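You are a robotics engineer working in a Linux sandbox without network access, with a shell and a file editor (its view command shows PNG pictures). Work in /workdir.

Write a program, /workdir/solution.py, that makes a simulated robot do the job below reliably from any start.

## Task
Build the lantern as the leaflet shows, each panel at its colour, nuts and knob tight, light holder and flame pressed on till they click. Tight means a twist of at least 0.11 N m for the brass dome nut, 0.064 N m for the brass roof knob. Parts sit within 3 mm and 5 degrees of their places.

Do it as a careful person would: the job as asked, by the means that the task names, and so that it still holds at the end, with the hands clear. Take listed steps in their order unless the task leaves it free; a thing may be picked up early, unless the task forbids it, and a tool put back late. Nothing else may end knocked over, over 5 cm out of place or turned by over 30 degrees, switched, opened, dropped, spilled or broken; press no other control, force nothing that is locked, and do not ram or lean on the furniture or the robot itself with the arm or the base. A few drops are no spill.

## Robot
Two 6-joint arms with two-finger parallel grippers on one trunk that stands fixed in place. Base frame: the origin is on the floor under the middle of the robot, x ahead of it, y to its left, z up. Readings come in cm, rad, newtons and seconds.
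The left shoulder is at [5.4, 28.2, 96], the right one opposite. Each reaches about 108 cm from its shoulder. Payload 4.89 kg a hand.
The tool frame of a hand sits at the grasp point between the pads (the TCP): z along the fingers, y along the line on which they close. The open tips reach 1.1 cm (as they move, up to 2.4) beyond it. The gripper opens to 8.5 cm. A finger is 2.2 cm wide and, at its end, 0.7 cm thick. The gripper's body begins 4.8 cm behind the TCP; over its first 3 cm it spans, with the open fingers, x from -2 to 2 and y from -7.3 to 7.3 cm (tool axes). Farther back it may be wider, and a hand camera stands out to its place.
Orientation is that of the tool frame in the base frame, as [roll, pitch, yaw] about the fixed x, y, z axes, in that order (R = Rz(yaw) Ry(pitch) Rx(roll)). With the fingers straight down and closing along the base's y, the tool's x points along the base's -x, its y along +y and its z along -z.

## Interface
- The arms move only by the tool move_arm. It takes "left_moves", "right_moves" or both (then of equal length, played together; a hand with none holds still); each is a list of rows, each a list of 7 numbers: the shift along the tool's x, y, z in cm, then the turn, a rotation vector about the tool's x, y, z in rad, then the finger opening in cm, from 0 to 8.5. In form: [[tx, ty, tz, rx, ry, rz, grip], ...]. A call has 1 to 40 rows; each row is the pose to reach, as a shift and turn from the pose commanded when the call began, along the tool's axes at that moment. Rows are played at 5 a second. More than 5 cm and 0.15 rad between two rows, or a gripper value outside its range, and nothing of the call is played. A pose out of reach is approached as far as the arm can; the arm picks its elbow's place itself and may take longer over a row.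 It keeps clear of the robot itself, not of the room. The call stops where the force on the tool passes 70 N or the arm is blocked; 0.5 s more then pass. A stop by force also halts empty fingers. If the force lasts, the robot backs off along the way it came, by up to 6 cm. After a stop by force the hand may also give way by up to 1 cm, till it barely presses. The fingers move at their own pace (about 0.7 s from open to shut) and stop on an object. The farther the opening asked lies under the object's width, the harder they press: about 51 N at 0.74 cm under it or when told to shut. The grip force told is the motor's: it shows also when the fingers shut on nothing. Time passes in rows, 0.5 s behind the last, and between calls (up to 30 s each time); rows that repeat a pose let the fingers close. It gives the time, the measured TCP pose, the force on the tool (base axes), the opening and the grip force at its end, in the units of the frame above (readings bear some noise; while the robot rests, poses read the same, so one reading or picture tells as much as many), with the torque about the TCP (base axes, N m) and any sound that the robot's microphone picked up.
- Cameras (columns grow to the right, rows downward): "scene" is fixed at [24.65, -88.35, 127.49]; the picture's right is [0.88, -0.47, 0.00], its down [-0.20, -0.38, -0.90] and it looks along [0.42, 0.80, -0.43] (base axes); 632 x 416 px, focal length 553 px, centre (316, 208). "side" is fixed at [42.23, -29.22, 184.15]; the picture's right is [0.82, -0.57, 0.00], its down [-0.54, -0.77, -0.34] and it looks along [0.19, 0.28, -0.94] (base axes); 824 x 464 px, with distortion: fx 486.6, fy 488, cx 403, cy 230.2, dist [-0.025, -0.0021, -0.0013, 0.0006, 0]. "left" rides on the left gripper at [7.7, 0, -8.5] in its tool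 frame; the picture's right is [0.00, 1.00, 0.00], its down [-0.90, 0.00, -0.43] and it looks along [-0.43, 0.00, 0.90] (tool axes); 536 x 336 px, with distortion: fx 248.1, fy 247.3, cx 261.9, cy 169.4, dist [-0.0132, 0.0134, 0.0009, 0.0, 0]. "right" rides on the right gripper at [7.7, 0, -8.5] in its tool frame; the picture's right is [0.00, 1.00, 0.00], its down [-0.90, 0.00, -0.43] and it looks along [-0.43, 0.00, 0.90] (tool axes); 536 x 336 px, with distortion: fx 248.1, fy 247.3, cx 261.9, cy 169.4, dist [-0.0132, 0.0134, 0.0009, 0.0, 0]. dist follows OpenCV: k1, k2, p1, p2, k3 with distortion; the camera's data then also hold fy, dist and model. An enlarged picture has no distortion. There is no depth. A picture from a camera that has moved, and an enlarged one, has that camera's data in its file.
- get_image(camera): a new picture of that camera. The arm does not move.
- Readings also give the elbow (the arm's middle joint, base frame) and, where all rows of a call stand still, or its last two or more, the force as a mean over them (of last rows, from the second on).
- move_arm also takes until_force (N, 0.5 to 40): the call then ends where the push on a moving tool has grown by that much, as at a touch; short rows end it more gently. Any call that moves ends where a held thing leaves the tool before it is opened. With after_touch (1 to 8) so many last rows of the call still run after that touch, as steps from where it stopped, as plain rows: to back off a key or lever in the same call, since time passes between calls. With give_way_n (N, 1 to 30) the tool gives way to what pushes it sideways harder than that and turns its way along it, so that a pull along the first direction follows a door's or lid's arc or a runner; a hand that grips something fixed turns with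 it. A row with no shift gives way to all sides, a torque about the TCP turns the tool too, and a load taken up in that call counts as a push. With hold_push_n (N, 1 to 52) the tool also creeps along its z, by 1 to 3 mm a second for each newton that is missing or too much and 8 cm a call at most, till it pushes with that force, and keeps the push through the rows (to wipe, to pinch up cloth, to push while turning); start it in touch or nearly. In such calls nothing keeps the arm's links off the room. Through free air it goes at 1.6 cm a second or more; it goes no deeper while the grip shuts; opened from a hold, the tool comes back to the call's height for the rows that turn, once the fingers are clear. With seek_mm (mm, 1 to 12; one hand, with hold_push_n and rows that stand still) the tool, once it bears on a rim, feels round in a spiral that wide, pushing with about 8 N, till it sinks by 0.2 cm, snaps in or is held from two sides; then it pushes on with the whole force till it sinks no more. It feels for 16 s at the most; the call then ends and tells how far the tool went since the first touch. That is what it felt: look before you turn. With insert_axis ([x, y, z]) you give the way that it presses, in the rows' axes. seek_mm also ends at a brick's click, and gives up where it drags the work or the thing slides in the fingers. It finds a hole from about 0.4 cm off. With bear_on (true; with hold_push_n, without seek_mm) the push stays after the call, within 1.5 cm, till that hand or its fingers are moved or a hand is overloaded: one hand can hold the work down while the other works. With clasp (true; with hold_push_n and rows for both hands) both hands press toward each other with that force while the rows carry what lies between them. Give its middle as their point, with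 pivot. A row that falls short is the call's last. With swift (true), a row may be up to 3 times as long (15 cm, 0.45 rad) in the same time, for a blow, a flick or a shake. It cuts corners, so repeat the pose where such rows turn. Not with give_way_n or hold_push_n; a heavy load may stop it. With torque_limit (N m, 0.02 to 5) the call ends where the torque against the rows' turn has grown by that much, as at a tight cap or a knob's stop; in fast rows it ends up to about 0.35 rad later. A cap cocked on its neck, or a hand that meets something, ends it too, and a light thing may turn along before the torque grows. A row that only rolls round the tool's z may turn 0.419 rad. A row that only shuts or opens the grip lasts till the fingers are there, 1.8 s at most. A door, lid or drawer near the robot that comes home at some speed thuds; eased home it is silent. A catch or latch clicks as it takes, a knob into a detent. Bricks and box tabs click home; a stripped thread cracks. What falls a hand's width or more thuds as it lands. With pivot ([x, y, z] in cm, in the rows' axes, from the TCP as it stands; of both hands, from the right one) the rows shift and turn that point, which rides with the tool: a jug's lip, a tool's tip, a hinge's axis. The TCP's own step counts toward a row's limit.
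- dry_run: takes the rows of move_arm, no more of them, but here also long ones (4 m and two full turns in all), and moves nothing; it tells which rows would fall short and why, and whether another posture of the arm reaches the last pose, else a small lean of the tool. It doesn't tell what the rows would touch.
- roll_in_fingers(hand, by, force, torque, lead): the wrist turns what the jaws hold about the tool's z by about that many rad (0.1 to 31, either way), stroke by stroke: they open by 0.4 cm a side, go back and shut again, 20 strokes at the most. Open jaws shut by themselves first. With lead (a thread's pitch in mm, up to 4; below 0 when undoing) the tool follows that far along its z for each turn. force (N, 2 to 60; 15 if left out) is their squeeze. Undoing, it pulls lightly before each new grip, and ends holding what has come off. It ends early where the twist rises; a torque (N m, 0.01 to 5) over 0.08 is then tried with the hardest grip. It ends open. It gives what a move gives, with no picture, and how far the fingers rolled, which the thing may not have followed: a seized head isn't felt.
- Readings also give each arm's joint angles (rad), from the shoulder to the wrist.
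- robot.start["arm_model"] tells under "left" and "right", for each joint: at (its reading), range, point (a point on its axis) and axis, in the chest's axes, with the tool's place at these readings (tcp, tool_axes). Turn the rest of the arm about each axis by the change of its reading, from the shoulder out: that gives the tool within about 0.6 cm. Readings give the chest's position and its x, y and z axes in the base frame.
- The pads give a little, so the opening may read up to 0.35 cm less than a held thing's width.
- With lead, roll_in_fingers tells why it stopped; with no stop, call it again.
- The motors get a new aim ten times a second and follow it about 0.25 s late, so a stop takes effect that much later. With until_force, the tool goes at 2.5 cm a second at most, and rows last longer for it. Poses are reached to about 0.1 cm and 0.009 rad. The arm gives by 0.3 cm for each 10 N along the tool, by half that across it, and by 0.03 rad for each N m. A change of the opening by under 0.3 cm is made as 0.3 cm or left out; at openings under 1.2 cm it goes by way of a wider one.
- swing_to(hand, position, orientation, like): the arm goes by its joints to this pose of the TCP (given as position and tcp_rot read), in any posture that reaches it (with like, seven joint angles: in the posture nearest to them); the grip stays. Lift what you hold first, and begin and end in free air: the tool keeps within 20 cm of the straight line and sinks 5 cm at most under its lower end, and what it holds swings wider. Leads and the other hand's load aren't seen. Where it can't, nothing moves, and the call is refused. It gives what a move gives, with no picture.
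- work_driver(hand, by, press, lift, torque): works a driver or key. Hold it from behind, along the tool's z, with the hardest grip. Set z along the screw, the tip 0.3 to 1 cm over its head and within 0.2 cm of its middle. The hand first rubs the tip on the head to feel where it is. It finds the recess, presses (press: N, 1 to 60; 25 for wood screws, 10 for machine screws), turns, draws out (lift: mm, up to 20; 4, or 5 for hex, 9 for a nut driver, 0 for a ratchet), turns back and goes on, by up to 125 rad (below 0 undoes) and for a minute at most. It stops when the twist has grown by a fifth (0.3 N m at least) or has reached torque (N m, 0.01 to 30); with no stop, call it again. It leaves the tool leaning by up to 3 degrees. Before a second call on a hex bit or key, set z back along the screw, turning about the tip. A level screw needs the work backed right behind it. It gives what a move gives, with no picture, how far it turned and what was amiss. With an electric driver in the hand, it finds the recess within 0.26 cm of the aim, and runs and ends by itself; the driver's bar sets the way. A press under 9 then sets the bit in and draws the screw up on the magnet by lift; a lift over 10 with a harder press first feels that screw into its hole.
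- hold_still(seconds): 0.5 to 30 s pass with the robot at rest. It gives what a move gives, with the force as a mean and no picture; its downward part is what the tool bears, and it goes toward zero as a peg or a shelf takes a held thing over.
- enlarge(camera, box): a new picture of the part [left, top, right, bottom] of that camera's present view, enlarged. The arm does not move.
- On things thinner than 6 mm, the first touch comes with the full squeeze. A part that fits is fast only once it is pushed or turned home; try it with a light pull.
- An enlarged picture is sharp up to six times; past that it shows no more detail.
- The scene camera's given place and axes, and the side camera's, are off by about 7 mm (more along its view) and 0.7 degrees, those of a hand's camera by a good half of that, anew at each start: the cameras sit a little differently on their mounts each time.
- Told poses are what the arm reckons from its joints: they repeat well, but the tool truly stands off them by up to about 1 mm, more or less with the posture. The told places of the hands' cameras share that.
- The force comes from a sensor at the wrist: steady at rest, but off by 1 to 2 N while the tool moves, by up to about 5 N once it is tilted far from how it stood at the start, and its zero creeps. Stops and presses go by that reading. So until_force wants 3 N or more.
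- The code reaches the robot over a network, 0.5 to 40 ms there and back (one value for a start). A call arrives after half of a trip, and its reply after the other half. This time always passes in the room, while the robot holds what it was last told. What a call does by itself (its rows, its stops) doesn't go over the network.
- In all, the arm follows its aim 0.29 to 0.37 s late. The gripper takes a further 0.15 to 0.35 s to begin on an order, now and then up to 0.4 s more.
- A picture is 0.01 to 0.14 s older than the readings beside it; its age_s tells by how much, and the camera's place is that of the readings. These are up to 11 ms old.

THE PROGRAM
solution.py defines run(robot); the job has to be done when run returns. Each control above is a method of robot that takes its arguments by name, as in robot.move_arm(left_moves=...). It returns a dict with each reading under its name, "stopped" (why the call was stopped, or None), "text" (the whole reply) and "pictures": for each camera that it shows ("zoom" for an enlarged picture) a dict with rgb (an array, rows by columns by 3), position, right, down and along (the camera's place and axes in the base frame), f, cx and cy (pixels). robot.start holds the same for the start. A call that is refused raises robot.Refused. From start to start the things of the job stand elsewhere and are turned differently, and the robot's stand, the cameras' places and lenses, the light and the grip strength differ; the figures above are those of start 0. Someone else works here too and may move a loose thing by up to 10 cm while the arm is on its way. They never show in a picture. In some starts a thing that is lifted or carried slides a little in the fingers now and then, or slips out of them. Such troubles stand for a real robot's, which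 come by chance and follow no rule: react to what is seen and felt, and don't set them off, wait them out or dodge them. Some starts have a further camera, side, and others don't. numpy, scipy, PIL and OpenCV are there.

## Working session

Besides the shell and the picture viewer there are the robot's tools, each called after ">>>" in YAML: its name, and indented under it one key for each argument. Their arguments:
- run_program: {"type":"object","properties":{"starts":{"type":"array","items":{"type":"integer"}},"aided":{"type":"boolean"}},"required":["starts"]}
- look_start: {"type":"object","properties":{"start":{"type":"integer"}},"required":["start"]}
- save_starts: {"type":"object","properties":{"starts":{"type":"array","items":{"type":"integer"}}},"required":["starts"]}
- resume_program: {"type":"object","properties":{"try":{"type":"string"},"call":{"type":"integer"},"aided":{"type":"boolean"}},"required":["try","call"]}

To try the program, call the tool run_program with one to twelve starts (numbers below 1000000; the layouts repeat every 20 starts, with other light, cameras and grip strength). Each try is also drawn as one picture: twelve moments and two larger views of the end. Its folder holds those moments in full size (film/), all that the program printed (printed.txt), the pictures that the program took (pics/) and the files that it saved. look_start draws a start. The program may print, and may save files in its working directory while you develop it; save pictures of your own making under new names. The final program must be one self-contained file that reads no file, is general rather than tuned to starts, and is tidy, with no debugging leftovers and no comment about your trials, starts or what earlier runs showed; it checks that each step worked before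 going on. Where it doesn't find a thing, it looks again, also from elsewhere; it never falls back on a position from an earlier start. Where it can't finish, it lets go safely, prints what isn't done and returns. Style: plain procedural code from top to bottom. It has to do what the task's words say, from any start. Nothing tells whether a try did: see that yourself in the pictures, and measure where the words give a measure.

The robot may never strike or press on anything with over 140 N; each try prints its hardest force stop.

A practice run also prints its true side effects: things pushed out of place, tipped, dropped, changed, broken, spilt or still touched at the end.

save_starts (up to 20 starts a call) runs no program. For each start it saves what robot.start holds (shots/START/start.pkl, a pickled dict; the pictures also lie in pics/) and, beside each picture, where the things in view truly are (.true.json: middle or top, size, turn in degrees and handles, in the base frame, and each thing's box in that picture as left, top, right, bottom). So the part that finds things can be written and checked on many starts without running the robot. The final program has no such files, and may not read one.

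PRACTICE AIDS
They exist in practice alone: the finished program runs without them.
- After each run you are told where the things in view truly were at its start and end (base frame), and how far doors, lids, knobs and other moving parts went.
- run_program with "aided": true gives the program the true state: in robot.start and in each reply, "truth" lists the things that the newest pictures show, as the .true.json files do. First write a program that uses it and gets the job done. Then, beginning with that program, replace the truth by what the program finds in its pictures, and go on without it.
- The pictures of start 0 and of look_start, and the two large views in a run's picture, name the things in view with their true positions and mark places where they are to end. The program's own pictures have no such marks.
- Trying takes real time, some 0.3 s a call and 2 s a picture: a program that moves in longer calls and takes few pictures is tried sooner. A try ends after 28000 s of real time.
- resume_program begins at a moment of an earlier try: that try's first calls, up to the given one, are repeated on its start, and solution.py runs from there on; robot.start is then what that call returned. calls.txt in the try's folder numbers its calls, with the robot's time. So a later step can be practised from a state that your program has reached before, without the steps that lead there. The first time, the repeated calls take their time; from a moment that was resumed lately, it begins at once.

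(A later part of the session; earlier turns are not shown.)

```bash
cd /workdir && cat dev/x8.py && cat build.sh && cat smoke.py | head -60
```

```text
NAMES='prep holder near light flame post0 post1 post2 post3 blue yellow pink green square frame nut0 nut1 nut2 nut3 roof knob'.split()
def job(first,last='knob',skip=(),most=900):
    for name,(_,step,*a) in list(zip(NAMES,JOB))[NAMES.index(first):NAMES.index(last)+1]:
        if name in skip: continue
        CAP[1]=S['now']['time']+most
        try: persist(globals()[step.__name__],*a)
        except (Trouble,StepUp) as e:
            L('GAVE UP',name,e); CAP[1]=S['now']['time']+300
            try: persist(stand_clear)
            except (Trouble,StepUp): break
    CAP[1]=1e9
PAR={'txt':None,'v':0,'held':False}; RND=random.Random(0)

def hold_tray(hand, T):
    """Bears on the tray with the other hand, lest it slide along when this one rubs on it beside the panel at T."""
    helper, G, tall = OTHER[hand], S['aim', hand], obstacles()
    working = np.concatenate([apply(G, filled(hand_boxes(8.5)))] + [p + filled([box(5, 5, 5)]) for p in posture(hand, G)[3]])
    fittings = [vec(*points.mean(0)[:2], TRAY) for (name, _), points in S['things'].items() if name != 'roof']
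    spots = np.unique(np.round([a + t * (b - a) for a, b, t in product(fittings, fittings, (-0.1, 0.25, 0.5))]), axis=0) * (1, 1, 0) + TRAY * UP
    spots = spots[room(PAR['wide'], spots.mean(0), 22)(spots) > 1.7]
    for p in sorted(spots, key=lambda p: -norm(p - G[:3, 3]) - p @ OUTWARD[helper])[:30]:
        for lean, aside in product((0.5, 0.3, 0.7), (0, 0.6, -0.6)):
            P = tips_at(p + 1.1 * np.sin(lean) * UP, bearing(-OUTWARD[helper]) + aside, lean, 0)
            way = [raised(P, d) for d in (0, 5, 10)] + between(helper, S['aim', helper], above(helper, P), 6, 0.5)
            if reachable(helper, P) and all(clearance(helper, M, 0, tall) > 0.8 and clearance(helper, M, 0, working) > 3 for M in way):
                travel(helper, raised(P, 2.5), grip=0.0, alone=False)
                lower(helper, 3.0, 3.0, 0.25)
                play(helper, [S['aim', helper]] * 8, hold_push_n=28, bear_on=True)
                return p
_come=come_down
def come_down(hand,kind,T,G,gap):
    PAR['held']=None
    if kind in SIDES and gap>8 and PAR['v']==3: PAR['held']=hold_tray(hand,T); L('HOLD TRAY',PAR['held'])
    return _come(hand,kind,T,G,gap)
def straddle(hand, kind, T):
    z=apply(S['aim',hand],np.concatenate(hand_boxes(8.5)[:2]))[:,2].min()
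    v=PAR['v'] if PAR['v']!=3 or PAR['held'] is not None else RND.choice((1,2,4))
    poses = rubbing(S['aim', hand]); side=np.sign(S['aim',hand][2,1]); way=level(bearing(side*S['aim',hand][:3,1]))
    go(hand, poses[0], step=0.2)
    rest = force(hand)[2]
    if v in(1,2,4):
        play(hand,[frame(0.05*k*way)@poses[0] for k in range(1,11)],hold_push_n=max(1.0,rest+3))
        poses=[frame(0.5*way+(S['aim',hand]-poses[0])[2,3]*UP)@P for P in poses]
    play(hand, poses, hold_push_n=max(1.,rest + {2:11,4:7}.get(v,18))); w=opening(hand); f=force(hand)
    play(hand, [S['aim', hand]] * 6, hold_push_n=max(1.0, rest + 6))
    G = S['aim', hand] = tcp(hand)
    across = level(bearing(G[:3, 1]))
    PAR['txt']='TRIAL %s v%d %s z0 %.2f rest %.0f along %.0f | w %.2f %.2f lat %.0f tips %s other %.0f'%('table' if z<74.4 else 'tray',v,hand[0],z,rest,apply(inv(T),G[:3,3])[2]-6,w,opening(hand),f@way,apply(G,[(0,s*side*4.3,1.06) for s in(-1,1)])[:,2],force(OTHER[hand])[2])
    look(hand,apply(tcp(hand),(0,0,1)),4)
    return frame(((apply(G, tip_reach(8.5) * UP) - middle(kind, T)) @ across) * across) @ T, G
_take=take
def take(kind,T,views,goals):
    PAR.update(txt=None,v=RND.choice((0,1,1,2,2,4,3,3,3)))
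    if kind in SIDES and PAR['v']==3 and lies_flat(kind,T): PAR['wide']=look(views[0]['camera'])
    try:
        _take(kind,T,views,goals)
        if PAR['txt']: check_hold(carrier())
    except Trouble as e:
        if PAR['txt']: L(PAR['txt'],'=> FAIL',e)
        raise
    if PAR['txt']: L(PAR['txt'],'=> OK w %.2f'%opening(carrier()))
def release():
    h=carrier(); kind=S['held',h][0]; lower(h,4,4.,.4); part_with(h); set_fingers(h,8.5); G=S['aim',h]
    tip=frame((0,4.3,1.06))
    play(h,[G@tip@frame((0,.05*k,0),rot([-.025*k*-1,0,0]))@inv(tip) for k in range(9)],hold_push_n=14)
    go(h,raised(S['aim',h],3)); L('released w %.2f'%opening(h))
    if opening(h)>WEDGED+.03:
        S['held',h]=kind,inv(G)@S['last']; go(h,raised(G,3),grip=8.2); return False
    return True
def lay(colour):
    hand=carrier(); H=S['held',hand][1]; tall=obstacles()
    pins=np.array([p.mean(0) for (n,_),p in S['things'].items() if n in('pin','post')])
    for _ in range(400):
        c=vec(pins[:,0].max()+8+RND.uniform(-.7,.7),pins[:,1].mean()+RND.uniform(-1,1.5),TRAY+.4); a=RND.choice((0,1,2,3))*QUARTER+RND.uniform(-.2,.2); s=RND.choice((1,-1))
        P=frame(c-5.6*s*level(a),rz(a)@rot([0,s*RND.choice((.25,.5)),0])); G=P@inv(H)
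        if reachable(hand,G,raised(G,8),spare=1.) and clearance(hand,G,3,tall)>1.5 and box_gap(corners_of(colour)[None],apply(inv(P),tall))>.7: break
    else: raise Trouble('no drop place')
    travel(hand,G); part_with(hand); set_fingers(hand,2.0); go(hand,raised(G,7)); L('LAID',colour,c)
    S['last']=frame(P[:3,3]-.25*UP,rz(a)@rot([0,s*QUARTER,0]))
def panel_trial(colour,goals):
    S['attempt']=1; S['tried']=[]
    if carrier():
        fetch(colour,goals); lay(colour)
    T,views=locate(colour)
    if lies_flat(colour,T) and lowest(colour,T)>74.3:
        S['tried']=[np.eye(4)]*RND.choice((0,1,3)) if PAR.get('none',0)<2 else []
        try: take(colour,T,views,goals); PAR['none']=0
        except Trouble as e:
            PAR['none']=PAR.get('none',0)+(PAR['txt'] is None); raise
        if S['width',carrier()]>7: release()
    else:
        last=T
        def again():
            if S['attempt']==0: S['last']=last if T[2,2]<.97 else None; S['attempt']=1
            fetch(colour,goals)
        if T[2,2]>.97: take(colour,T,views,goals)
        else: persist(again)
def holder_trial(D):
    goals=all_round(on_base(2.8),24)
    if not D:
        fetch('holder',goals); hand=carrier(); H=S['held',hand][1]; tall=obstacles()
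        for _ in range(400):
            over=RND.random()<.4
            p=S['base'][:3,3]+((RND.uniform(-2,2),RND.uniform(-2,2),RND.uniform(8,19)) if over else (RND.uniform(-13,-3),RND.uniform(-22,-11),RND.uniform(5,14)))
            G=down(p,RND.uniform(-3,3),RND.choice((0,.5,-.6,-.9))*(RND.random()<.8))@frame((0,0,-2))
            if reachable(hand,G,raised(G,8),spare=1.) and all(clearance(hand,raised(G,d),5.7,tall)>.8 for d in(0,3,6,10)): break
        travel(hand,G); part_with(hand); set_fingers(hand,5.7); L('DROPPED holder',p); D.append(1); raise Trouble('dropped')
    fetch('holder',goals); check_hold('right')
    L('RECOVERED holder attempt',S['attempt'])
_mouth=by_mouth
def by_mouth(T,views):
    r=_mouth(T,views)
    if PAR.get('lie') and r[2,2]>.99: PAR['lie']=False; L('LIE'); r=turned_over('holder',r)
    elif PAR.get('lie2') and abs(r[2,2])<.3: PAR['lie2']=False; L('LIE2'); r=turned_over('holder',r)
    return r
def main(robot):
    begin(robot); RND.seed(int(np.asarray(robot.start['pictures']['scene']['rgb'],float).sum()))
    CAP[0]=1450
    job('prep','prep')
    if any(norm(S['base'][:2,3]-xy)<.4 for xy in HOLDER_BENCH):
        for n in range(20):
            CAP[1]=S['now']['time']+600; PAR.update(lie=n%3==1,lie2=n%3==1)
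            try: persist(holder_trial,[1]*(n%3==1))
            except (Trouble,StepUp) as e: L('GAVE UP holder',e); return
    job('post0','post3',most=250)
    for colour in ('blue','yellow','pink'):
        a=SIDES[colour]; goals=all_round(on_base(POST_TOP+.4,5*level(a),a),2); S['last']=None
        while True:
            try: panel_trial(colour,goals)
            except (Trouble,S['robot'].Refused) as e:
                if 'not to be found' in str(e): break
                try:
                    for hand in OTHER:
                        if not S['held',hand] and S['grip',hand]<opening(hand)+.1: let_go(hand)
                        go(hand,above(hand,S['aim',hand]))
                except Trouble: pass
#!/bin/bash
# build.sh [dev main file]
cd /workdir; SRC="src/core.py src/motion.py src/vision.py src/parts.py src/detect.py src/handle.py src/steps.py"
if [ -n "$1" ]; then cat $SRC dev/wrap.py $1 > solution.py; else cat $SRC > solution.py; fi
python3 -m py_compile solution.py && (python3 -m pyflakes solution.py 2>/dev/null | head; wc -l solution.py)
"""runs solution.py on a mock robot to catch plain programming errors; smoke.py [trouble rate] [seeds]"""
import sys,os,pickle,random,inspect,numpy as np,io,contextlib
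from scipy.spatial.transform import Rotation
rate=float(sys.argv[1]) if len(sys.argv)>1 else 0; seeds=int(sys.argv[2]) if len(sys.argv)>2 else 1
src=open('/workdir/solution.py').read(); os.makedirs('/tmp/smoke',exist_ok=True); os.chdir('/tmp/smoke')
hit=set()
def tracer(fr,ev,arg):
    if fr.f_code.co_filename!='solution.py' or fr.f_code.co_name in FAST: return None
    def loc(fr,ev,arg):
        hit.add(fr.f_lineno); return loc
    return loc
FAST={'vec','norm','unit','wrap','rot','rotvec','rz','frame','inv','apply','bearing','level','posture','<genexpr>','<lambda>','reachable','hand_gap','hand_boxes','filled','box','lowest','clearance','<listcomp>','down','middle','corners_of','pieces_of','tips_at','tip_reach','sample','raised','shifted'}
def callers(): 
    f=sys._getframe(); out=[]
    while f: out.append(f); f=f.f_back
    return out
for seed in range(seeds):
    rnd=random.Random(seed); G={}; exec(compile(src,'solution.py','exec'),G); S=G['S']
    frame,apply,rz,vec=G['frame'],G['apply'],G['rz'],G['vec']
    start=pickle.load(open('/workdir/shots/0/start.pkl','rb')); B=vec(74+8*(seed%2),-12,74)
    start['truth']=[dict(name='lantern base',centre=[*B[:2],81.9],yaw=-90,tilt=0,foot_top_z=[74,89.7])]
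    class Fake:
        class Refused(Exception): pass
        def __init__(s):
            s.start=start; s.T={h:frame(start[h+'_position'],Rotation.from_euler('xyz',start[h+'_tcp_rot']).as_matrix()) for h in('left','right')}
            s.w={'left':8.5,'right':8.5}; s.hold={'left':0,'right':0}; s.t=0
        def rep(s,stopped=None,text=''):
            s.t+=1; r={'time':s.t,'stopped':stopped,'text':text,'pictures':{}}
            for h,T in s.T.items():
                r.update({h+'_position':list(T[:3,3]),h+'_tcp_rot':list(Rotation.from_matrix(T[:3,:3]).as_euler('xyz')),h+'_gripper_width':s.w[h],h+'_force':[0,0,0],h+'_gripper_force':50*bool(s.hold[h]),h+'_wrist_torque':[0,0,0]})
            return r
        def move_arm(s,**k):
            stop=None; fs=callers(); names=[f.f_code.co_name for f in fs]
            for h in('left','right'):
                rows=k.get(h+'_moves')
                if not rows: continue
                assert 1<=len(rows)<=40 and all(type(x) is float for r in rows for x in r),rows
                prev=np.zeros(7)
                for r in np.array(rows):
                    assert np.linalg.norm(r[:3]-prev[:3])<=5 and (Rotation.from_rotvec(r[3:6]).inv()*Rotation.from_rotvec(prev[3:6])).magnitude()<=.1501 and 0<=r[6]<=8.5,(r,prev); prev=r
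                r=np.array(rows[-1])
                if 'until_force' in k and 'lower' in names:
                    up=fs[names.index('lower')+1]; n=up.f_code.co_name
                    if n in('set_down','press') or n=='seat' and 'twist' in up.f_locals or rnd.random()<rate*3:
                        d=2.5 if n=='set_down' else .6; stop='touch'; r[:3]*=max(0,1-d/max(np.linalg.norm(r[:3]),d))
                s.T[h]=s.T[h]@frame(r[:3],G['rot'](r[3:6]))
                if 'close_on' in names and fs[names.index('close_on')].f_locals['hand']==h: s.hold[h]=fs[names.index('close_on')].f_locals['width']
                if r[6]>min(8.4,s.hold[h]+.1): s.hold[h]=0
                if s.hold[h] and S['held',h] and rnd.random()<rate: s.hold[h]=0; stop='the held thing left the tool'
                s.w[h]=max(r[6],s.hold[h])
            return s.rep(stop,'heard: snap' if k.get('hold_push_n',0)>20 else '')
        def roll_in_fingers(s,**k):
            s.hold['right']=0; s.w['right']=2.6
            return s.rep(None if rnd.random()<.4 else 'the twist at the wrist rose to the torque asked for')
        def hold_still(s,**k): return s.rep()
        def enlarge(s,camera,box):
            assert 0<=box[0]<box[2]<=536 and 0<=box[1]<box[3]<=336,box
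            r=s.rep(); E=s.T[camera]@S['mount',camera]
            r['pictures']['zoom']=dict(rgb=np.full((84,134,3),120,'u1'),position=E[:3,3],right=E[:3,0],down=E[:3,1],along=E[:3,2],f=62,cx=67,cy=42); return r
    def fit(model,place,spread,views,reaches=None,x=None):
```

```bash
cd /workdir && cat src/handle.py
```

```text
# ---------------------------------------------------------------- getting about

BODY = [box((-5.4, 0), 3.0, (-11.7, -8.0)), box((0, 9.5), 1.7, (-11.3, -8.0)), box(3.8, 3.8, (-16.0, -10.0)),
        box(5.0, 5.0, (-30.0, -16.0))]  # the hand behind its knuckles, in tool axes
JOINT_RADIUS = 5.5
TABLE_SIDE = 60.0                       # the table's half-width
LOW = 5.0                               # a load this high over the trays clears all but the tall parts
OUTWARD = {'left': vec(0, 1, 0), 'right': vec(0, -1, 0)}


def hand_boxes(width):
    """Corners of boxes, in tool axes, that cover the hand at this opening; the two pads come first."""
    y, tip = width / 2, tip_reach(width)
    finger = box(1.15, (y, y + 0.9), (tip - 3.9, tip)), box(1.8, (y, y + 3.0), (-4.8, tip - 3.6))
    return np.array([piece * (1, side, 1) for piece in finger for side in (1, -1)] + [box(2.0, 6.5 + 0.1 * width, (-10.0, -4.8))] + BODY)


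def filled(pieces):
    """Points all through the boxes round these pieces."""
    grids = [np.meshgrid(*[np.linspace(low, high, int((high - low) / 1.3) + 2) for low, high in zip(piece.min(0), piece.max(0))])
             for piece in pieces]
    return np.concatenate([np.stack(grid, -1).reshape(-1, 3) for grid in grids])


def obstacles():
    """Points on the leaflet, the lantern and the tall loose parts."""
    leaflet = [S['leaflet'] + (z / 2, y, z) for y in range(-22, 23, 2) for z in range(0, 28, 2)]
    return np.concatenate([leaflet, apply(S['base'], filled(RIM + RODS + S['built'])), *S['things'].values()])


def box_gap(boxes, points):
    gaps = np.maximum(0, np.maximum(boxes.min(1)[:, None] - points, points - boxes.max(1)[:, None]))
    return float(np.sqrt((gaps ** 2).sum(2).min()))


def hand_gap(G, width, points):
    """How far a hand with its tool at G stays from these points."""
    return box_gap(hand_boxes(width), apply(inv(G), points))


def clearance(hand, G, width, points):
    """How far hand and wrist stay from these points, from what stands beside the table and, the pads apart, from its top."""
    joints = posture(hand, G)[3]
    beside = np.maximum(TABLE_SIDE - np.abs(joints[:, 1] - S['leaflet'][1]), joints[:, 2] - TABLE - 14).min()
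    wrist = min(np.linalg.norm(points - joints[:, None], axis=2).min(), joints[:, 2].min() - TRAY - 2.5, beside) - JOINT_RADIUS
    return min(hand_gap(G, width, points), wrist, apply(G, hand_boxes(width)[2:])[..., 2].min() - TRAY)


def within_reach(hand, T):
    """T with the fingers tipped away from the shoulder as far as it takes to get there."""
    axis = np.cross(level(bearing(T[:3, 3] - S['shoulder', hand])), UP)
    tipped = [shifted(T, np.r_[0, 0, 0, a * axis]) for a in np.arange(0, 0.9, 0.05)]
    return next((M for M in tipped if posture(hand, M)[0] > 0.6), tipped[-1])


def skyline():
    return TABLE + max(piece[:, 2].max() for piece in RODS + S['built'])


def safe_height(hand, T):
    """The TCP height at which the hand, turned like T, and its load pass over everything."""
    lowest_point = (np.r_[hand_boxes(0.0), hand_boxes(8.5)] @ T[2, :3]).min() - 1.3
    if S['held', hand]:
        kind, H = S['held', hand]
        lowest_point = min(lowest_point, lowest(kind, T @ H) - T[2, 3] - 3.0)
    return skyline() - lowest_point


def above(hand, T, height=0.0):
    """A pose over T in which the hand and its load clear everything."""
    M = T
    for _ in range(2):
        height = max(T[2, 3], height, safe_height(hand, M))
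        M = within_reach(hand, at_height(T, height))
    return M


def keep_low(hand, T):
    """Takes a load toward T close over the table, where it has not far to fall, while the way is clear. True if it gets there."""
    (kind, H), start, tall, base = S['held', hand], S['aim', hand], obstacles(), S['base'][:3, 3]
    if lowest(kind, start @ H) > TRAY + LOW + 1.5:
        return False
    direct = norm((T[:3, 3] - base)[:2]) > 9 and lowest(kind, T @ H) < TRAY + LOW + 1.5
    stop = T[:3, 3] if direct else base + (-3, np.copysign(16.5, start[1, 3] - base[1]), 0)
    legs = [raised(G, TRAY + LOW - lowest(kind, G @ H)) for G in (start, frame(stop, start[:3, :3]), frame(stop, T[:3, :3]))]
    way = []
    for A, B in zip([legs[0]] + legs, legs):
        poses = between(hand, A, B, 1.5, 0.14)
        clear = [reachable(hand, G) and lowest(kind, G @ H) > TRAY + LOW - 2 and clearance(hand, G, opening(hand), tall) > 1.5
                 and box_gap(corners_of(kind)[None], apply(inv(G @ H), tall)) > 2.0 for G in poses]
        way += poses[:(clear + [False]).index(False)][-1:]
        if not all(clear):
            direct = False
            break
    if way:
        go(hand, *way)
    return direct


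def travel(hand, T, grip=None, alone=True):
    """Up, across and down to T. Unless the hands are to meet, the other one gets out of the way first."""
    if alone:
        park(OTHER[hand])
    if not (S['held', hand] and keep_low(hand, T)):
        start = S['aim', hand]
        height = max(safe_height(hand, M) for M in [start] + between(hand, start, T, 200, 0.3))
        if start[2, 3] < height - 0.2:
            go(hand, above(hand, start, height))
        go(hand, above(hand, T, height), grip=grip)
    if norm(S['aim', hand] - T) > 0.01:
        go(hand, T)


def park(hand):
    """Takes a hand to its own side; with a load it stays over the table."""
    place = S['leaflet'] - (14, 0, 0) + 34 * OUTWARD[hand] if S['held', hand] else vec(50, 0, 0) + 49 * OUTWARD[hand]
    home = within_reach(hand, at_height(down(place), 108))
    if norm(S['aim', hand] - home) > 0.5:
        travel(hand, home, alone=False)


def lower(hand, distance, limit=4.0, step=0.3, way=-UP):
    """Goes straight down, or along way, until something is felt. Returns how much of the distance is left."""
    goal = S['aim', hand][:3, 3] + distance * way
    for _ in range(int(np.ceil(distance / step / 40))):
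        start = S['aim', hand]
        left = (goal - start[:3, 3]) @ way
        shifts = np.linspace(0, left, int(abs(left) / step) + 2)[1:41]
        if play(hand, [frame(d * way) @ start for d in shifts], until_force=limit)['stopped']:
            break
    return float((goal - tcp(hand)[:3, 3]) @ way)


def settle(hand, T, tolerance=0.04):
    """Works off what the hand, or the foot of its load, is left beside where the pose T would have it, and a wide load's turn."""
    kind, H = S['held', hand] or (None, np.eye(4))
    for n in range(7):
        now, aim = tcp(hand), S['aim', hand]
        askew = kind and n < 3 and size_of(kind) * np.abs(rotvec(T[:3, :3] @ now[:3, :3].T) * (0.4, 0.4, 1)).max() > 0.06
        miss = (T - now if askew else (T - now) @ H)[:3, 3] * (1, 1, 0)
        if askew:
            S['aim', hand] = frame(aim[:3, 3], now[:3, :3])
        elif norm(miss) < tolerance:
            break
        there = frame(aim[:3, 3] + miss, (T if askew else aim)[:3, :3])
        play(hand, [raised(there, 0.2), there])


def ease(hand):
    """Lifts the hand until it no longer presses."""
    for _ in range(4):
        if force(hand)[2] > 2.5:
            play(hand, [raised(S['aim', hand], 0.03 * force(hand)[2])] * 2)
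    S['aim', hand] = frame(tcp(hand)[:3, 3], S['aim', hand][:3, :3])


def set_fingers(hand, width):
    S['grip', hand] = min(8.5, width)
    play(hand, [S['aim', hand]] * 3)


def let_go(hand, spare=1.2):
    if S['held', hand]:
        part_with(hand)
    set_fingers(hand, opening(hand) + spare)


# ---------------------------------------------------------------- looking for things

# Expected errors of a pose, and how far the edges are sought in each round when it is only roughly known.
FIRM, LOOSE, ASKEW = (0.3, 0.3, 0.15, 0.01, 0.01, 0.03), (0.6, 0.6, 0.5, 0.06, 0.06, 0.25), (0.6, 0.6, 0.6, 0.3, 0.3, 0.3)
COARSE = (0.8, 0.6, 0.4, 0.25, 0.15, 0.08, 0.05)
LOOK_ALIKES = ('flame', 'nut', 'knob')
# Where the hands look from: x and y from where the base stood, and the height.
LOOKOUTS = {'right': [(-8, -27, 104), (-17, -36, 106), (2, -32, 100), (-14, -6, 106), (-14, 20, 104), (-10, -52, 106)],
            'left': [(-13, 32, 110), (-20, 22, 110), (-4, 34, 104), (-18, 44, 108), (-12, 6, 106)]}
SPACES = {'right': [(-14, -30, 106), (-10, -48, 106), (-14, 4, 106)], 'left': [(-12, 6, 106), (-16, 20, 108)]}


def lookout(hand, place):
    return within_reach(hand, down(S['leaflet'] * (1, 1, 0) - (14.5, 0, 0) + place))


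def lookouts(kind):
    """Hands and tool poses from which to survey the table, beginning where this part is laid out."""
    if 'leaflet' not in S:
        return [('right', down(p)) for p in ((62, -14, 110), (72, -20, 104), (58, -30, 112), (62, 0, 108))]
    hands = ('left', 'right') if kind in ('post', *SIDES) else ('right', 'left')
    return [(hand, lookout(hand, place)) for hand in hands for place in LOOKOUTS[hand]]


def hand_for(p):
    """The hand that is to look closely at this place: the right one, unless the left gets there more easily."""
    slack = {hand: posture(hand, down(p + 8 * UP))[0] for hand in OTHER}
    return 'right' if slack['right'] > min(2.0, slack['left']) else 'left'


def alike(kind):
    return LOOK_ALIKES if kind in LOOK_ALIKES else (kind,)


def is_loose(kind, T):
    """False for parts of the lantern, drawings on the leaflet, places out of reach, and where nothing would bear a part."""
    if 'leaflet' not in S:
        return True
    p, high = middle(kind, T), lowest(kind, T) - TABLE
    if np.abs(apply(inv(S['base']), p)[:2]).max() < 7:
        borne = high > 1.3 or size_of(kind) > 5
    else:
        borne = -0.8 < high < 3.4 and abs(p[1] - S['leaflet'][1]) < TABLE_SIDE - 2
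    on_leaflet = p[0] > S['leaflet'][0] + (3.5 if S['attempt'] else -1.0) and abs(p[1] - S['leaflet'][1]) < 22
    built = any(norm(p - middle(other, S['base'] @ P)) < 1.8 for other, P in S['done'] if other in alike(kind))
    return borne and not (on_leaflet or built) and posture(hand_for(p), down(p))[0] > -12


def take_stock(view, kinds):
    """Notes where tall parts stand, as the hands have to keep clear of them."""
    for kind in kinds:
        found = [T for score, T in detect(view, kind, STANDING[kind], on_level(view, view['centre'], GROUND), 24)
                 if score > 0.45 and is_loose(kind, T) and (kind != 'roof' or score > 0.55 and gleam(T, [view]) > 0.55)]
        for n, T in enumerate(found[:4 if kind == 'post' else 1]):
            S['things'][kind, n] = apply(T, filled([corners_of(kind)]))


def strike_off(kind, T):
    """Forgets where a part stood that is about to be taken; the pin of a post and the slot of a panel remain."""
    for (other, n), points in list(S['things'].items()):
        if other == kind and (kind != 'post' or norm(points.mean(0) - middle(kind, T)) < 2.5):
            del S['things'][kind, n]
            if kind == 'post':
                S['things']['pin', n] = vec(*points.mean(0)[:2], TRAY) + box(0.4, 0.4, (0, 2))
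            elif kind in SIDES:
                S['things']['slot', kind] = points[points[:, 2] < TRAY + 1.6]


def survey(hand, T):
    """A wide view from this pose."""
    travel(hand, T, grip=None if S['held', hand] else 8.5)
    view = look(hand)
    S.setdefault(('grey', hand), table_grey([view]))
    if hand == 'right' and ('roof', 0) in S['things']:
        take_stock(view, ['roof'])
    return view


def likely(view, kind, centre, radius, least):
    """The few poses round centre in which the view seems most to show the part. After trouble it may lie anyhow, also on the lantern."""
    fallen = (S['attempt'] > 0 or least < 0.4) and 'leaflet' in S
    rests = [T for group in (STANDING, LYING, FALLEN, ON_EDGE, PROPPED)[:5 if fallen else 2] for T in group.get(kind, [])]
    areas = [(vec(*centre[:2], GROUND), radius, 3)]
    if fallen and norm((S['base'][:3, 3] - centre)[:2]) < radius + 5:
        areas += [(apply(S['base'], z * UP), 4, 1) for z in (BASE_FLOOR, 4.2, FRAME_TOP)]
    found = []
    for place, reach, count in areas:
        hits = [(score - 0.1 * norm((middle(kind, T) - centre)[:2]) / radius, T)
                for score, T in detect(view, kind, rests, place, reach) if score > least and is_loose(kind, T)]
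        found += sorted(hits, key=lambda hit: -hit[0])[:count]
    return [T for _, T in sorted(found, key=lambda hit: -hit[0])]


def spot(kind, least):
    """Yields likely poses of a loose part: first near where it was last, then wherever a hand's camera can see."""
    if S['last'] is not None:
        last, p = S['last'], middle(kind, S['last'])
        hand = hand_for(p)
        if lowest(kind, last) < TRAY + 2.5:
            yield raised(last, (GROUND - lowest(kind, last)) * (norm((p - S['base'][:3, 3])[:2]) > 9))
        for yaw in (0.0, 1.6, -1.6):
            T = above(hand, down(p, bearing(p - S['shoulder', hand]) + yaw), skyline() + 9)
            yield from likely(survey(hand, T), kind, p, 13, least)
        yield last
    for hand, T in lookouts(kind):
        view = survey(hand, T)
        yield from likely(view, kind, on_level(view, view['centre'], GROUND), 26, least)


def rests_near(kind, floor, half, views):
    """Fits the part, in each way that it can rest, within half of a point of the floor. Gives how well each suits, and its pose."""
    small, found = kind in LOOK_ALIKES, []
    ways = [(FALLEN, LOOSE)] if small else [(rests, ASKEW) for rests in (STANDING, FALLEN, ON_EDGE, PROPPED)]
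    for rests, spread in [(STANDING, LOOSE), (LYING, ASKEW)] + ways:
        for _, T in match(views, kind, rests[kind], floor, half)[:1 + (small or rests is PROPPED)] if kind in rests else ():
            share, T = measure(kind, T, views, spread, COARSE)
            usual = (0.04 if small else 0.1) * (rests is STANDING and spread is LOOSE)
            found.append(((share + agreement(kind, T, views) + usual) * (share > 0.25), T))
    return found


def identify(kind, guess, half, views):
    """The rest of the part, within half of the guess, that suits these views best. Returns how sure that is, and the pose."""
    z = lowest(kind, guess)
    quality, T = max([(0.0, guess)] + rests_near(kind, vec(*middle(kind, guess)[:2], z), half, views), key=lambda f: f[0])
    p = middle(kind, T)
    if any(rival > quality and norm((middle(other, P) - p)[:2]) < 1.25
           for other in alike(kind) if other != kind for rival, P in rests_near(other, vec(*p[:2], z), 1.2, views)):
        return 0.0, T
    if kind == 'post':
        T = turned_over(kind, T) if T[2, 2] < 0 else T
        T = measure(kind, by_notches(T, views), views, LOOSE)[1] if T[2, 2] > 0.85 else T
    if kind == 'roof' and T[2, 2] > 0.9 and gleam(T, views) < 0.3:
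        quality -= 0.5
    if kind == 'nut' and T[2, 2] > 0.9 and shows_bore(T, views):
        T = measure(kind, turned_over(kind, T), views, LOOSE)[1]
    if norm(T[:3, 2] - UP) * min(size_of(kind), 7) < (0.5 if kind in SIDES or kind in LOOK_ALIKES else 0.25):
        T = frame(middle(kind, T) - middle(kind, flatten(T))) @ flatten(T)
    if kind == 'holder':
        T = by_mouth(T, views)
    return quality, by_strip(kind, T, views) if kind in SIDES and T[2, 2] < 0.97 else T
< truncated lines 311-642 >
...d the grip as they now are."""
    back = step_back(kind, T, G, gap)
    travel(hand, above(hand, back @ G), grip=gap)
    go(hand, back @ G, wary=S['attempt'] > 0)
    sight = [look(hand, apply(G, (0, 0, 2)), min(size_of(kind), 5) + 1)]
    share, now = measure(kind, T, sight, FIRM)
    if share < 0.25 or norm(now[:3, 3] - T[:3, 3]) > 0.5:
        raise Trouble('the %s is no longer where it was seen' % kind)
    shift = frame(middle(kind, measure(kind, now, views + sight * 2, FIRM, (0.2, 0.15, 0.08, 0.05))[1]) - middle(kind, T))
    settle(hand, back @ shift @ G, 0.06)
    return shift @ T, shift @ G


def come_down(hand, kind, T, G, gap):
    """Takes the open fingers to the grip G. If that is close over the top, their tips feel for it."""
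    out, height = way_out(G), apply(G, np.concatenate(hand_boxes(gap)[:2]))[:, 2].min() - lowest(kind, T)
    deeper = 0.45 if height < 0.15 and kind != 'frame' else 0.0
    short = lower(hand, (S['aim', hand] - G)[:3, 3] @ out + deeper, 3.0, 0.2 if deeper else 0.35, -out)
    if short > deeper + max(0.0, -height) + min(0.15 + 0.15 * len(S['tried']), 0.7):
        raise Trouble('something is in the way of the fingers at the %s' % kind)
    if deeper or short > 0.15:
        go(hand, raised(S['aim', hand], 0.1))


def take(kind, T, views, goals):
    """Grips a part that was just measured, with whichever hand suits, and lifts it a little. One that lies badly is moved first."""
    strike_off(kind, T)
    S['last'] = T
    choice, fallen = choose_grip(kind, T, views, goals), kind in SIDES and abs(T[2, 0]) > 0.85
    shift = (choice is None or (len(S['tried']) + 1) % (3 if fallen else 4) == 0) and not (kind in ('post', *SIDES) and T[2, 2] > 0.97)
    if shift and (fallen and drag(kind, T, views) or nudge(kind, T)) or choice is None:
        raise Trouble('the %s lies where no hand can take it' % kind)
    hand, T, G, width, gap = choice
    S['tried'].append(G)
    S['around'] = [(look(views[0]['camera']), middle(kind, T), (kind, T))] if kind in SIDE_GRIPS else []
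    T, G = reach_for(hand, kind, T, G, gap, views)
    if is_scoop(kind, width):
        close_on(hand, kind, *scoop(hand, kind, T, G), 0.3)
    else:
        come_down(hand, kind, T, G, gap)
        close_on(hand, kind, *(straddle(hand, kind, T) if width == PANEL_WIDTH else (T, G)), width)
    if lower(hand, 3.0, 4.0 if kind in LOOK_ALIKES else 25.0, 0.5, UP) > 1.5:
        let_go(hand)
        raise Trouble('the %s is stuck' % kind)
    S['tried'].pop()


def check_hold(hand, least=0.3):
    """Measures how the load sits in the fingers now; it may have slid down or tipped in them. Of a panel, only the edge would show."""
    kind, H = S['held', hand]
    if opening(hand) < S['width', hand] - 0.25 or is_slack(hand, kind):
        raise Trouble('the %s slipped out of the fingers' % part_with(hand))
    if kind in SIDES:
        return H
    view = look(hand, middle(kind, tcp(hand) @ H), size_of(kind) + 1.0, past_load=False)
    pivot = frame((0, 0, 1.5), rot([0, np.arctan2(-tcp(hand)[2, 0], -tcp(hand)[2, 2]), 0]))      # its z is the way that things slide

    def refit(slide, tip, spread, reaches, bonus):
        def sits(x):
            return pivot @ shifted(frame(slide * UP, rot([0, tip, 0])), x) @ inv(pivot) @ H

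        x, share = fit(model_of(kind, tcp(hand) @ H), lambda x, view: inv(eye(view)) @ view['tool'] @ sits(x), spread, [view], reaches)
        return share + bonus, share, sits(x * (1, 0, 1, 1, 1, 1))      # the pads keep it centred

    slides = np.arange(0, min(3.0, size_of(kind)), 0.7)
    tries = [refit(0, 0, (0.005, 0.15, 0.04, 0.005, 0.012, 0.02), COARSE[3:], 0.12)]
    if tries[0][1] < 0.75:
        tries += [refit(slide, 0, (0.005, 0.15, 0.5, 0.005, 0.012, 0.02), COARSE[1:], 0) for slide in slides]
    if kind in ('post', *LOOK_ALIKES) and max(share for _, share, _ in tries) < 0.4:
        tries += [refit(slide, tip, (0.05, 0.15, 0.5, 0.005, 0.15, 0.02), COARSE[1:], -0.1) for slide in slides[::2] for tip in (0, 0.15, -0.15)]
    _, share, now = max(tries, key=lambda t: t[0])
    if share < least:
        raise Trouble('the %s does not sit in the fingers as it should' % kind)
    S['held', hand] = kind, now if share > 0.3 else H
    return S['held', hand][1]


def bring(hand, T, least=0.3):
    """Lowers the load to 2.5 over the pose T, looking how it sits. Returns the tool pose that would put it at T."""
    go(hand, raised(T @ inv(check_hold(hand, least)), 2.5))
    G = T @ inv(check_hold(hand, least))
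    go(hand, raised(G, 2.5))
    return G


def ways_to_set_down(kind, H):
    """Costs and orientations of the tool that stand the load up, or else lay it down with its head to the robot."""
    angle = np.arctan2(H[0, 2], -H[2, 2])
    flat = np.clip(np.copysign(QUARTER, angle) - angle, -MOST_LEAN, MOST_LEAN)
    leans = [(0.0, -angle)] * int(abs(angle) < MOST_LEAN or kind == 'post') + [(4.0, flat), (7.0, flat / 2)]
    leans += [(cost, np.copysign(lean, -angle)) for cost, lean in ((0.3, MOST_LEAN), (1.0, 0.65))
              if kind in SIDE_GRIPS and lean < abs(angle) < lean + SIDE_GRIPS[kind][2] + 0.12]
    if abs(H[1, 2]) > 0.9:              # held by its ends
        leans = [(4.0, 0.0)]
    turns = [(cost, down((0, 0, 0), yaw, lean)) for cost, lean in leans for yaw in np.arange(-np.pi, np.pi, np.pi / 10)]
    return [(cost + (G @ H)[0, 2] * (cost > 1) + 0.1 * abs(bearing(-G[:3, 0])), G) for cost, G in turns]


def open_spaces(hand):
    """Yields wide views, with a point to begin at and the part that is gone from them: first the one from over where the load lay."""
    if S['around']:
        yield S['around'].pop()
    for place in SPACES[hand]:
        yield survey(hand, lookout(hand, place)), lookout(hand, place)[:3, 3], None


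def free_place(hand):
    """A pose in which the load rests on a bare piece of top, back from the table's edge, that the right hand can get at."""
    (kind, H), tall, best = S['held', hand], obstacles(), (np.inf, None)
    ways = ways_to_set_down(kind, H)
    for view, point, gone in open_spaces(hand):
        centre = vec(*point[:2], TRAY)
        distance = room(view, centre, 30, gone)
        spots = ground(centre, 16, 1.0, TRAY).reshape(-1, 3)
        spots = spots[(spots[:, 0] > S['leaflet'][0] - 30.5) & (abs(spots[:, 1] - S['leaflet'][1]) < 45) & (distance(spots) > 1.0)]
        back, aside, from_lantern = *np.abs(spots - S['leaflet']).T[:2], np.linalg.norm(spots - S['base'][:3, 3], axis=1)
        awkward = 0.02 * np.linalg.norm(spots - centre, axis=1) + 0.06 * np.maximum(0, back - 23) + 0.05 * np.maximum(0, aside - 33)
        options = []
        for cost, G in ways if len(spots) else ():
            G = frame(-vec(*middle(kind, G @ H)[:2], lowest(kind, G @ H))) @ G
            load, body = apply(G @ H, filled([corners_of(kind)])), apply(G, filled(hand_boxes(opening(hand) + 1.2)))
            if apply(G, hand_boxes(opening(hand) + 1.2)[2:])[..., 2].min() < 0:
                continue
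            bare = np.min([distance(spots + (*xy, 0)) - margin for points, margin in ((load, 3.5), (body[body[:, 2] < 3.5], 0.8))
                           for xy in np.unique(np.round(points[:, :2]), axis=0)], 0)
            costs = cost + awkward + 1.5 * np.maximum(0, -bare) - 0.2 * np.minimum(bare, 2) + 0.12 * (1 + G[2, 2]) * np.maximum(0, 22 - from_lantern)
            options += [(c, frame(p) @ G, p) for c, p in zip(costs, spots)]
        for cost, G, p in sorted(options, key=lambda option: option[0]):
            if cost > best[0]:
                break
            if reachable(hand, G, raised(G, 10), spare=1.0) and reachable('right', down(p + 11 * UP), spare=2.5) and \
                    np.linalg.norm((tall - p)[:, :2], axis=1).min() > 5 and clearance(hand, raised(G, 1), opening(hand) + 1.2, tall) > 1.0:
                best = cost, G @ H
        if best[0] < 1.5 + min(cost for cost, _ in ways):
            break
    if best[1] is None:
        raise Trouble('there is no free place to put the %s' % kind)
    return best[1]


def set_down(hand):
    """Puts the load on a free place, upright if the grip allows."""
    kind = S['held', hand][0]
    check_hold(hand, 0)
    T = free_place(hand)
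    travel(hand, raised(T @ inv(S['held', hand][1]), LOW))
    bring(hand, T, 0)
    lower(hand, 5.0, 3.0, 0.25)
    let_go(hand)
    go(hand, raised(S['aim', hand] @ frame((0, 0, -5.0 if kind == 'post' else -3.5)), 0.5))


def meetings(giver, grips):
    """Yields poses for a panel and grips on it for the other hand, the handiest first; the poorer grips come only at need."""
    kind, H = S['held', giver]
    swings = [np.zeros(3)] + [a * level(b) for a in (0.3, 0.6, 0.9) for b in np.arange(8) * np.pi / 4]
    places = [(0.03 * back + 0.04 * up, vec(S['leaflet'][0] - back, S['base'][1, 3] + 14.5, skyline() + up)) for back in (19, 23, 27) for up in (2, 5, 9)]
    for some in ([grip for grip in grips if low <= grip[0] < high] for low, high in ((0, 1.4), (1.4, 3.4), (3.4, 99))):
        for first in range(0, len(some), 4):
            options = []
            for (cost, grip), swing, yaw in product(some[first:first + 4], swings, np.arange(12) * np.pi / 6):
                P = frame(R=rot(swing)) @ down((0, 0, 0), yaw) @ inv(grip)
                gives, takes = (P @ inv(H))[:3, 2], (P @ grip)[:3, 2]
                strain = 1.5 * norm(swing) + 2 * max(0, gives[2] + 0.4) + (gives - takes) @ OUTWARD[giver] - 0.3 * gives[0]
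                options += [(cost + strain + extra, frame(p - middle(kind, P)) @ P, grip) for extra, p in places]
            yield from (option[1:] for option in sorted(options, key=lambda option: option[0]))


def meeting(giver, goals):
    """Where the other hand can take over a panel. Returns the panel's pose, the grip on it and tool poses to see its faces from."""
    (kind, H), taker, tall = S['held', giver], OTHER[giver], obstacles()
    giving = apply(inv(H), filled(hand_boxes(opening(giver) + 0.5)))
    grips = [(cost + detour(taker, kind, inv(G), 0.3, goals) + sum(norm(G - other) < 1.0 for other in S['tried']), G)
             for cost, G in face_grips() if (H @ G)[2, 2] > -0.6 and hand_gap(G, 2.4, giving) > 0.3]
    for P, grip in meetings(giver, sorted(grips, key=lambda grip: grip[0])):
        own, G = [P @ inv(H) @ frame((0, 0, -d)) for d in (0, 10)], P @ grip
        if not (reachable(giver, *own, spare=1.0) and reachable(taker, G, G @ frame((0, 0, -7)), spare=1.0)):
            continue
        other = apply(P, giving)
        sights = [V for V in (G @ frame((0, 0, -7), rz(a)) for a in (QUARTER, -QUARTER))
                  if V[:3, 0] @ own[0][:3, 2] > -0.5 and reachable(taker, V) and abs(posture(taker, V)[2] - posture(taker, G)[2]) < 2
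                  and clearance(taker, V, 2.4, other) > 1.5]
        if sights and min(clearance(giver, M, opening(giver), tall) for M in own) > 2 and min(clearance(taker, M, 2.4, tall) for M in [G] + sights) > 2:
            return P, grip, sights
    raise Trouble('the hands cannot meet to pass the %s panel' % kind)


def rock_off(hand):
    """Frees jaws that hold a panel by its edges while the other hand has it. They open no wider, so they are drawn off, rocking."""
    start, squeeze, tips = S['aim', hand], S['grip', hand], frame(tip_reach(8.5) * UP)
    set_fingers(hand, 8.5)
    try:
        for _ in range(2):
            play(hand, [S['aim', hand] @ tips @ frame(-0.04 * k * UP, rot([0, 0.15 * np.sin(k * np.pi / 4), 0])) @ inv(tips) for k in range(1, 41)])
            if opening(hand) < WEDGED:
                break
    finally:
        if opening(hand) > WEDGED:
            S['held', OTHER[hand]] = None
            go(hand, start, grip=squeeze)
            raise Trouble('the panel stays wedged in the %s hand' % hand)


def hand_over(giver, goals, anyway=True):
    """Shows a panel to the other hand, which takes it over unless it may as well stay where it is."""
    kind, H, taker = S['held', giver][0], check_hold(giver), OTHER[giver]
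    T, grip, sights = meeting(giver, goals)
    near = T @ grip @ frame((0, 0, -7))
    aside = frame(22 * OUTWARD[taker]) @ near
    S['tried'].append(grip)
    travel(giver, T @ inv(H))
    travel(taker, aside, grip=2.4, alone=False)
    T, views = tcp(giver) @ check_hold(giver), []
    try:
        go(taker, near)
        for V in sights + [near]:
            go(taker, V)
            views.append(look(taker, middle(kind, T), 7.5))
            views[-1]['fingers'] += [apply(inv(eye(views[-1])) @ tcp(giver), piece) for piece in finger_shapes(opening(giver))]
        pads = frame(apply(tcp(giver), (0, 0, 1.5)), tcp(giver)[:3, :3])
        for tips in ((0,), (0.2, -0.2, 0.4, -0.4)):
            guesses = [raised(pads @ frame(R=rot([0, tip, 0])) @ inv(pads) @ T, -slide) for tip in tips for slide in (0, 1, 2, 3)]
            share, P = max((measure(kind, guess, views, ASKEW, COARSE) for guess in guesses), key=lambda m: m[0])
            if share > 0.6:
                break
        if share < 0.35:
            raise Trouble('the %s panel is not in the %s hand as it should be' % (kind, giver))
        righted = by_near_end(kind, P, views)
        H = inv(tcp(giver)) @ righted
        S['held', giver] = kind, H if S['width', giver] > 7 else in_line(H, middle(kind, H))
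        if righted is not P or is_ready(giver, *S['held', giver], goals) and not anyway:
            S['tried'].pop()
            return
        if hand_gap(P @ grip, 2.4, apply(tcp(giver), filled(hand_boxes(opening(giver))))) < 0.1:
            raise Trouble('the %s panel has slid in the fingers' % kind)
        go(taker, P @ grip @ frame((0, 0, -5.5)))
        if lower(taker, 5.5, way=(P @ grip)[:3, 2]) > 1.0:
            raise Trouble('something is in the way of the fingers at the %s panel' % kind)
        close_on(taker, kind, P, P @ grip, 0.3)
        if S['width', giver] > 7:
            rock_off(giver)
        let_go(giver, 2.0)
    finally:
        if S['held', taker]:
            go(giver, S['aim', giver] @ frame((0, 0, -10)))
            park(giver)
        else:
            set_fingers(taker, 2.4)
            go(taker, near, aside)


def carrier():
    return next((hand for hand in OTHER if S['held', hand]), None)


def fetch(kind, goals):
    """Gets a part into a hand so that it can be brought to one of the goals. After trouble it is looked at, or now and then gripped anew."""
    anew = carrier() and (S['attempt'] % 3 == 0 or kind in SIDES)
    for _ in range(6):
        if not carrier():
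            T, views = locate(kind)
            take(kind, T, views, goals)
            anew = kind in SIDES and T[2, 2] < 0.97
        hand = carrier()
        if is_ready(hand, *S['held', hand], goals) and not anew:
            return
        if kind in SIDES:
            hand_over(hand, goals, S['attempt'] % 3 == 0)
        else:
            set_down(hand)
        anew = False
    raise Trouble('the %s does not come to sit right in the hand' % kind)
```

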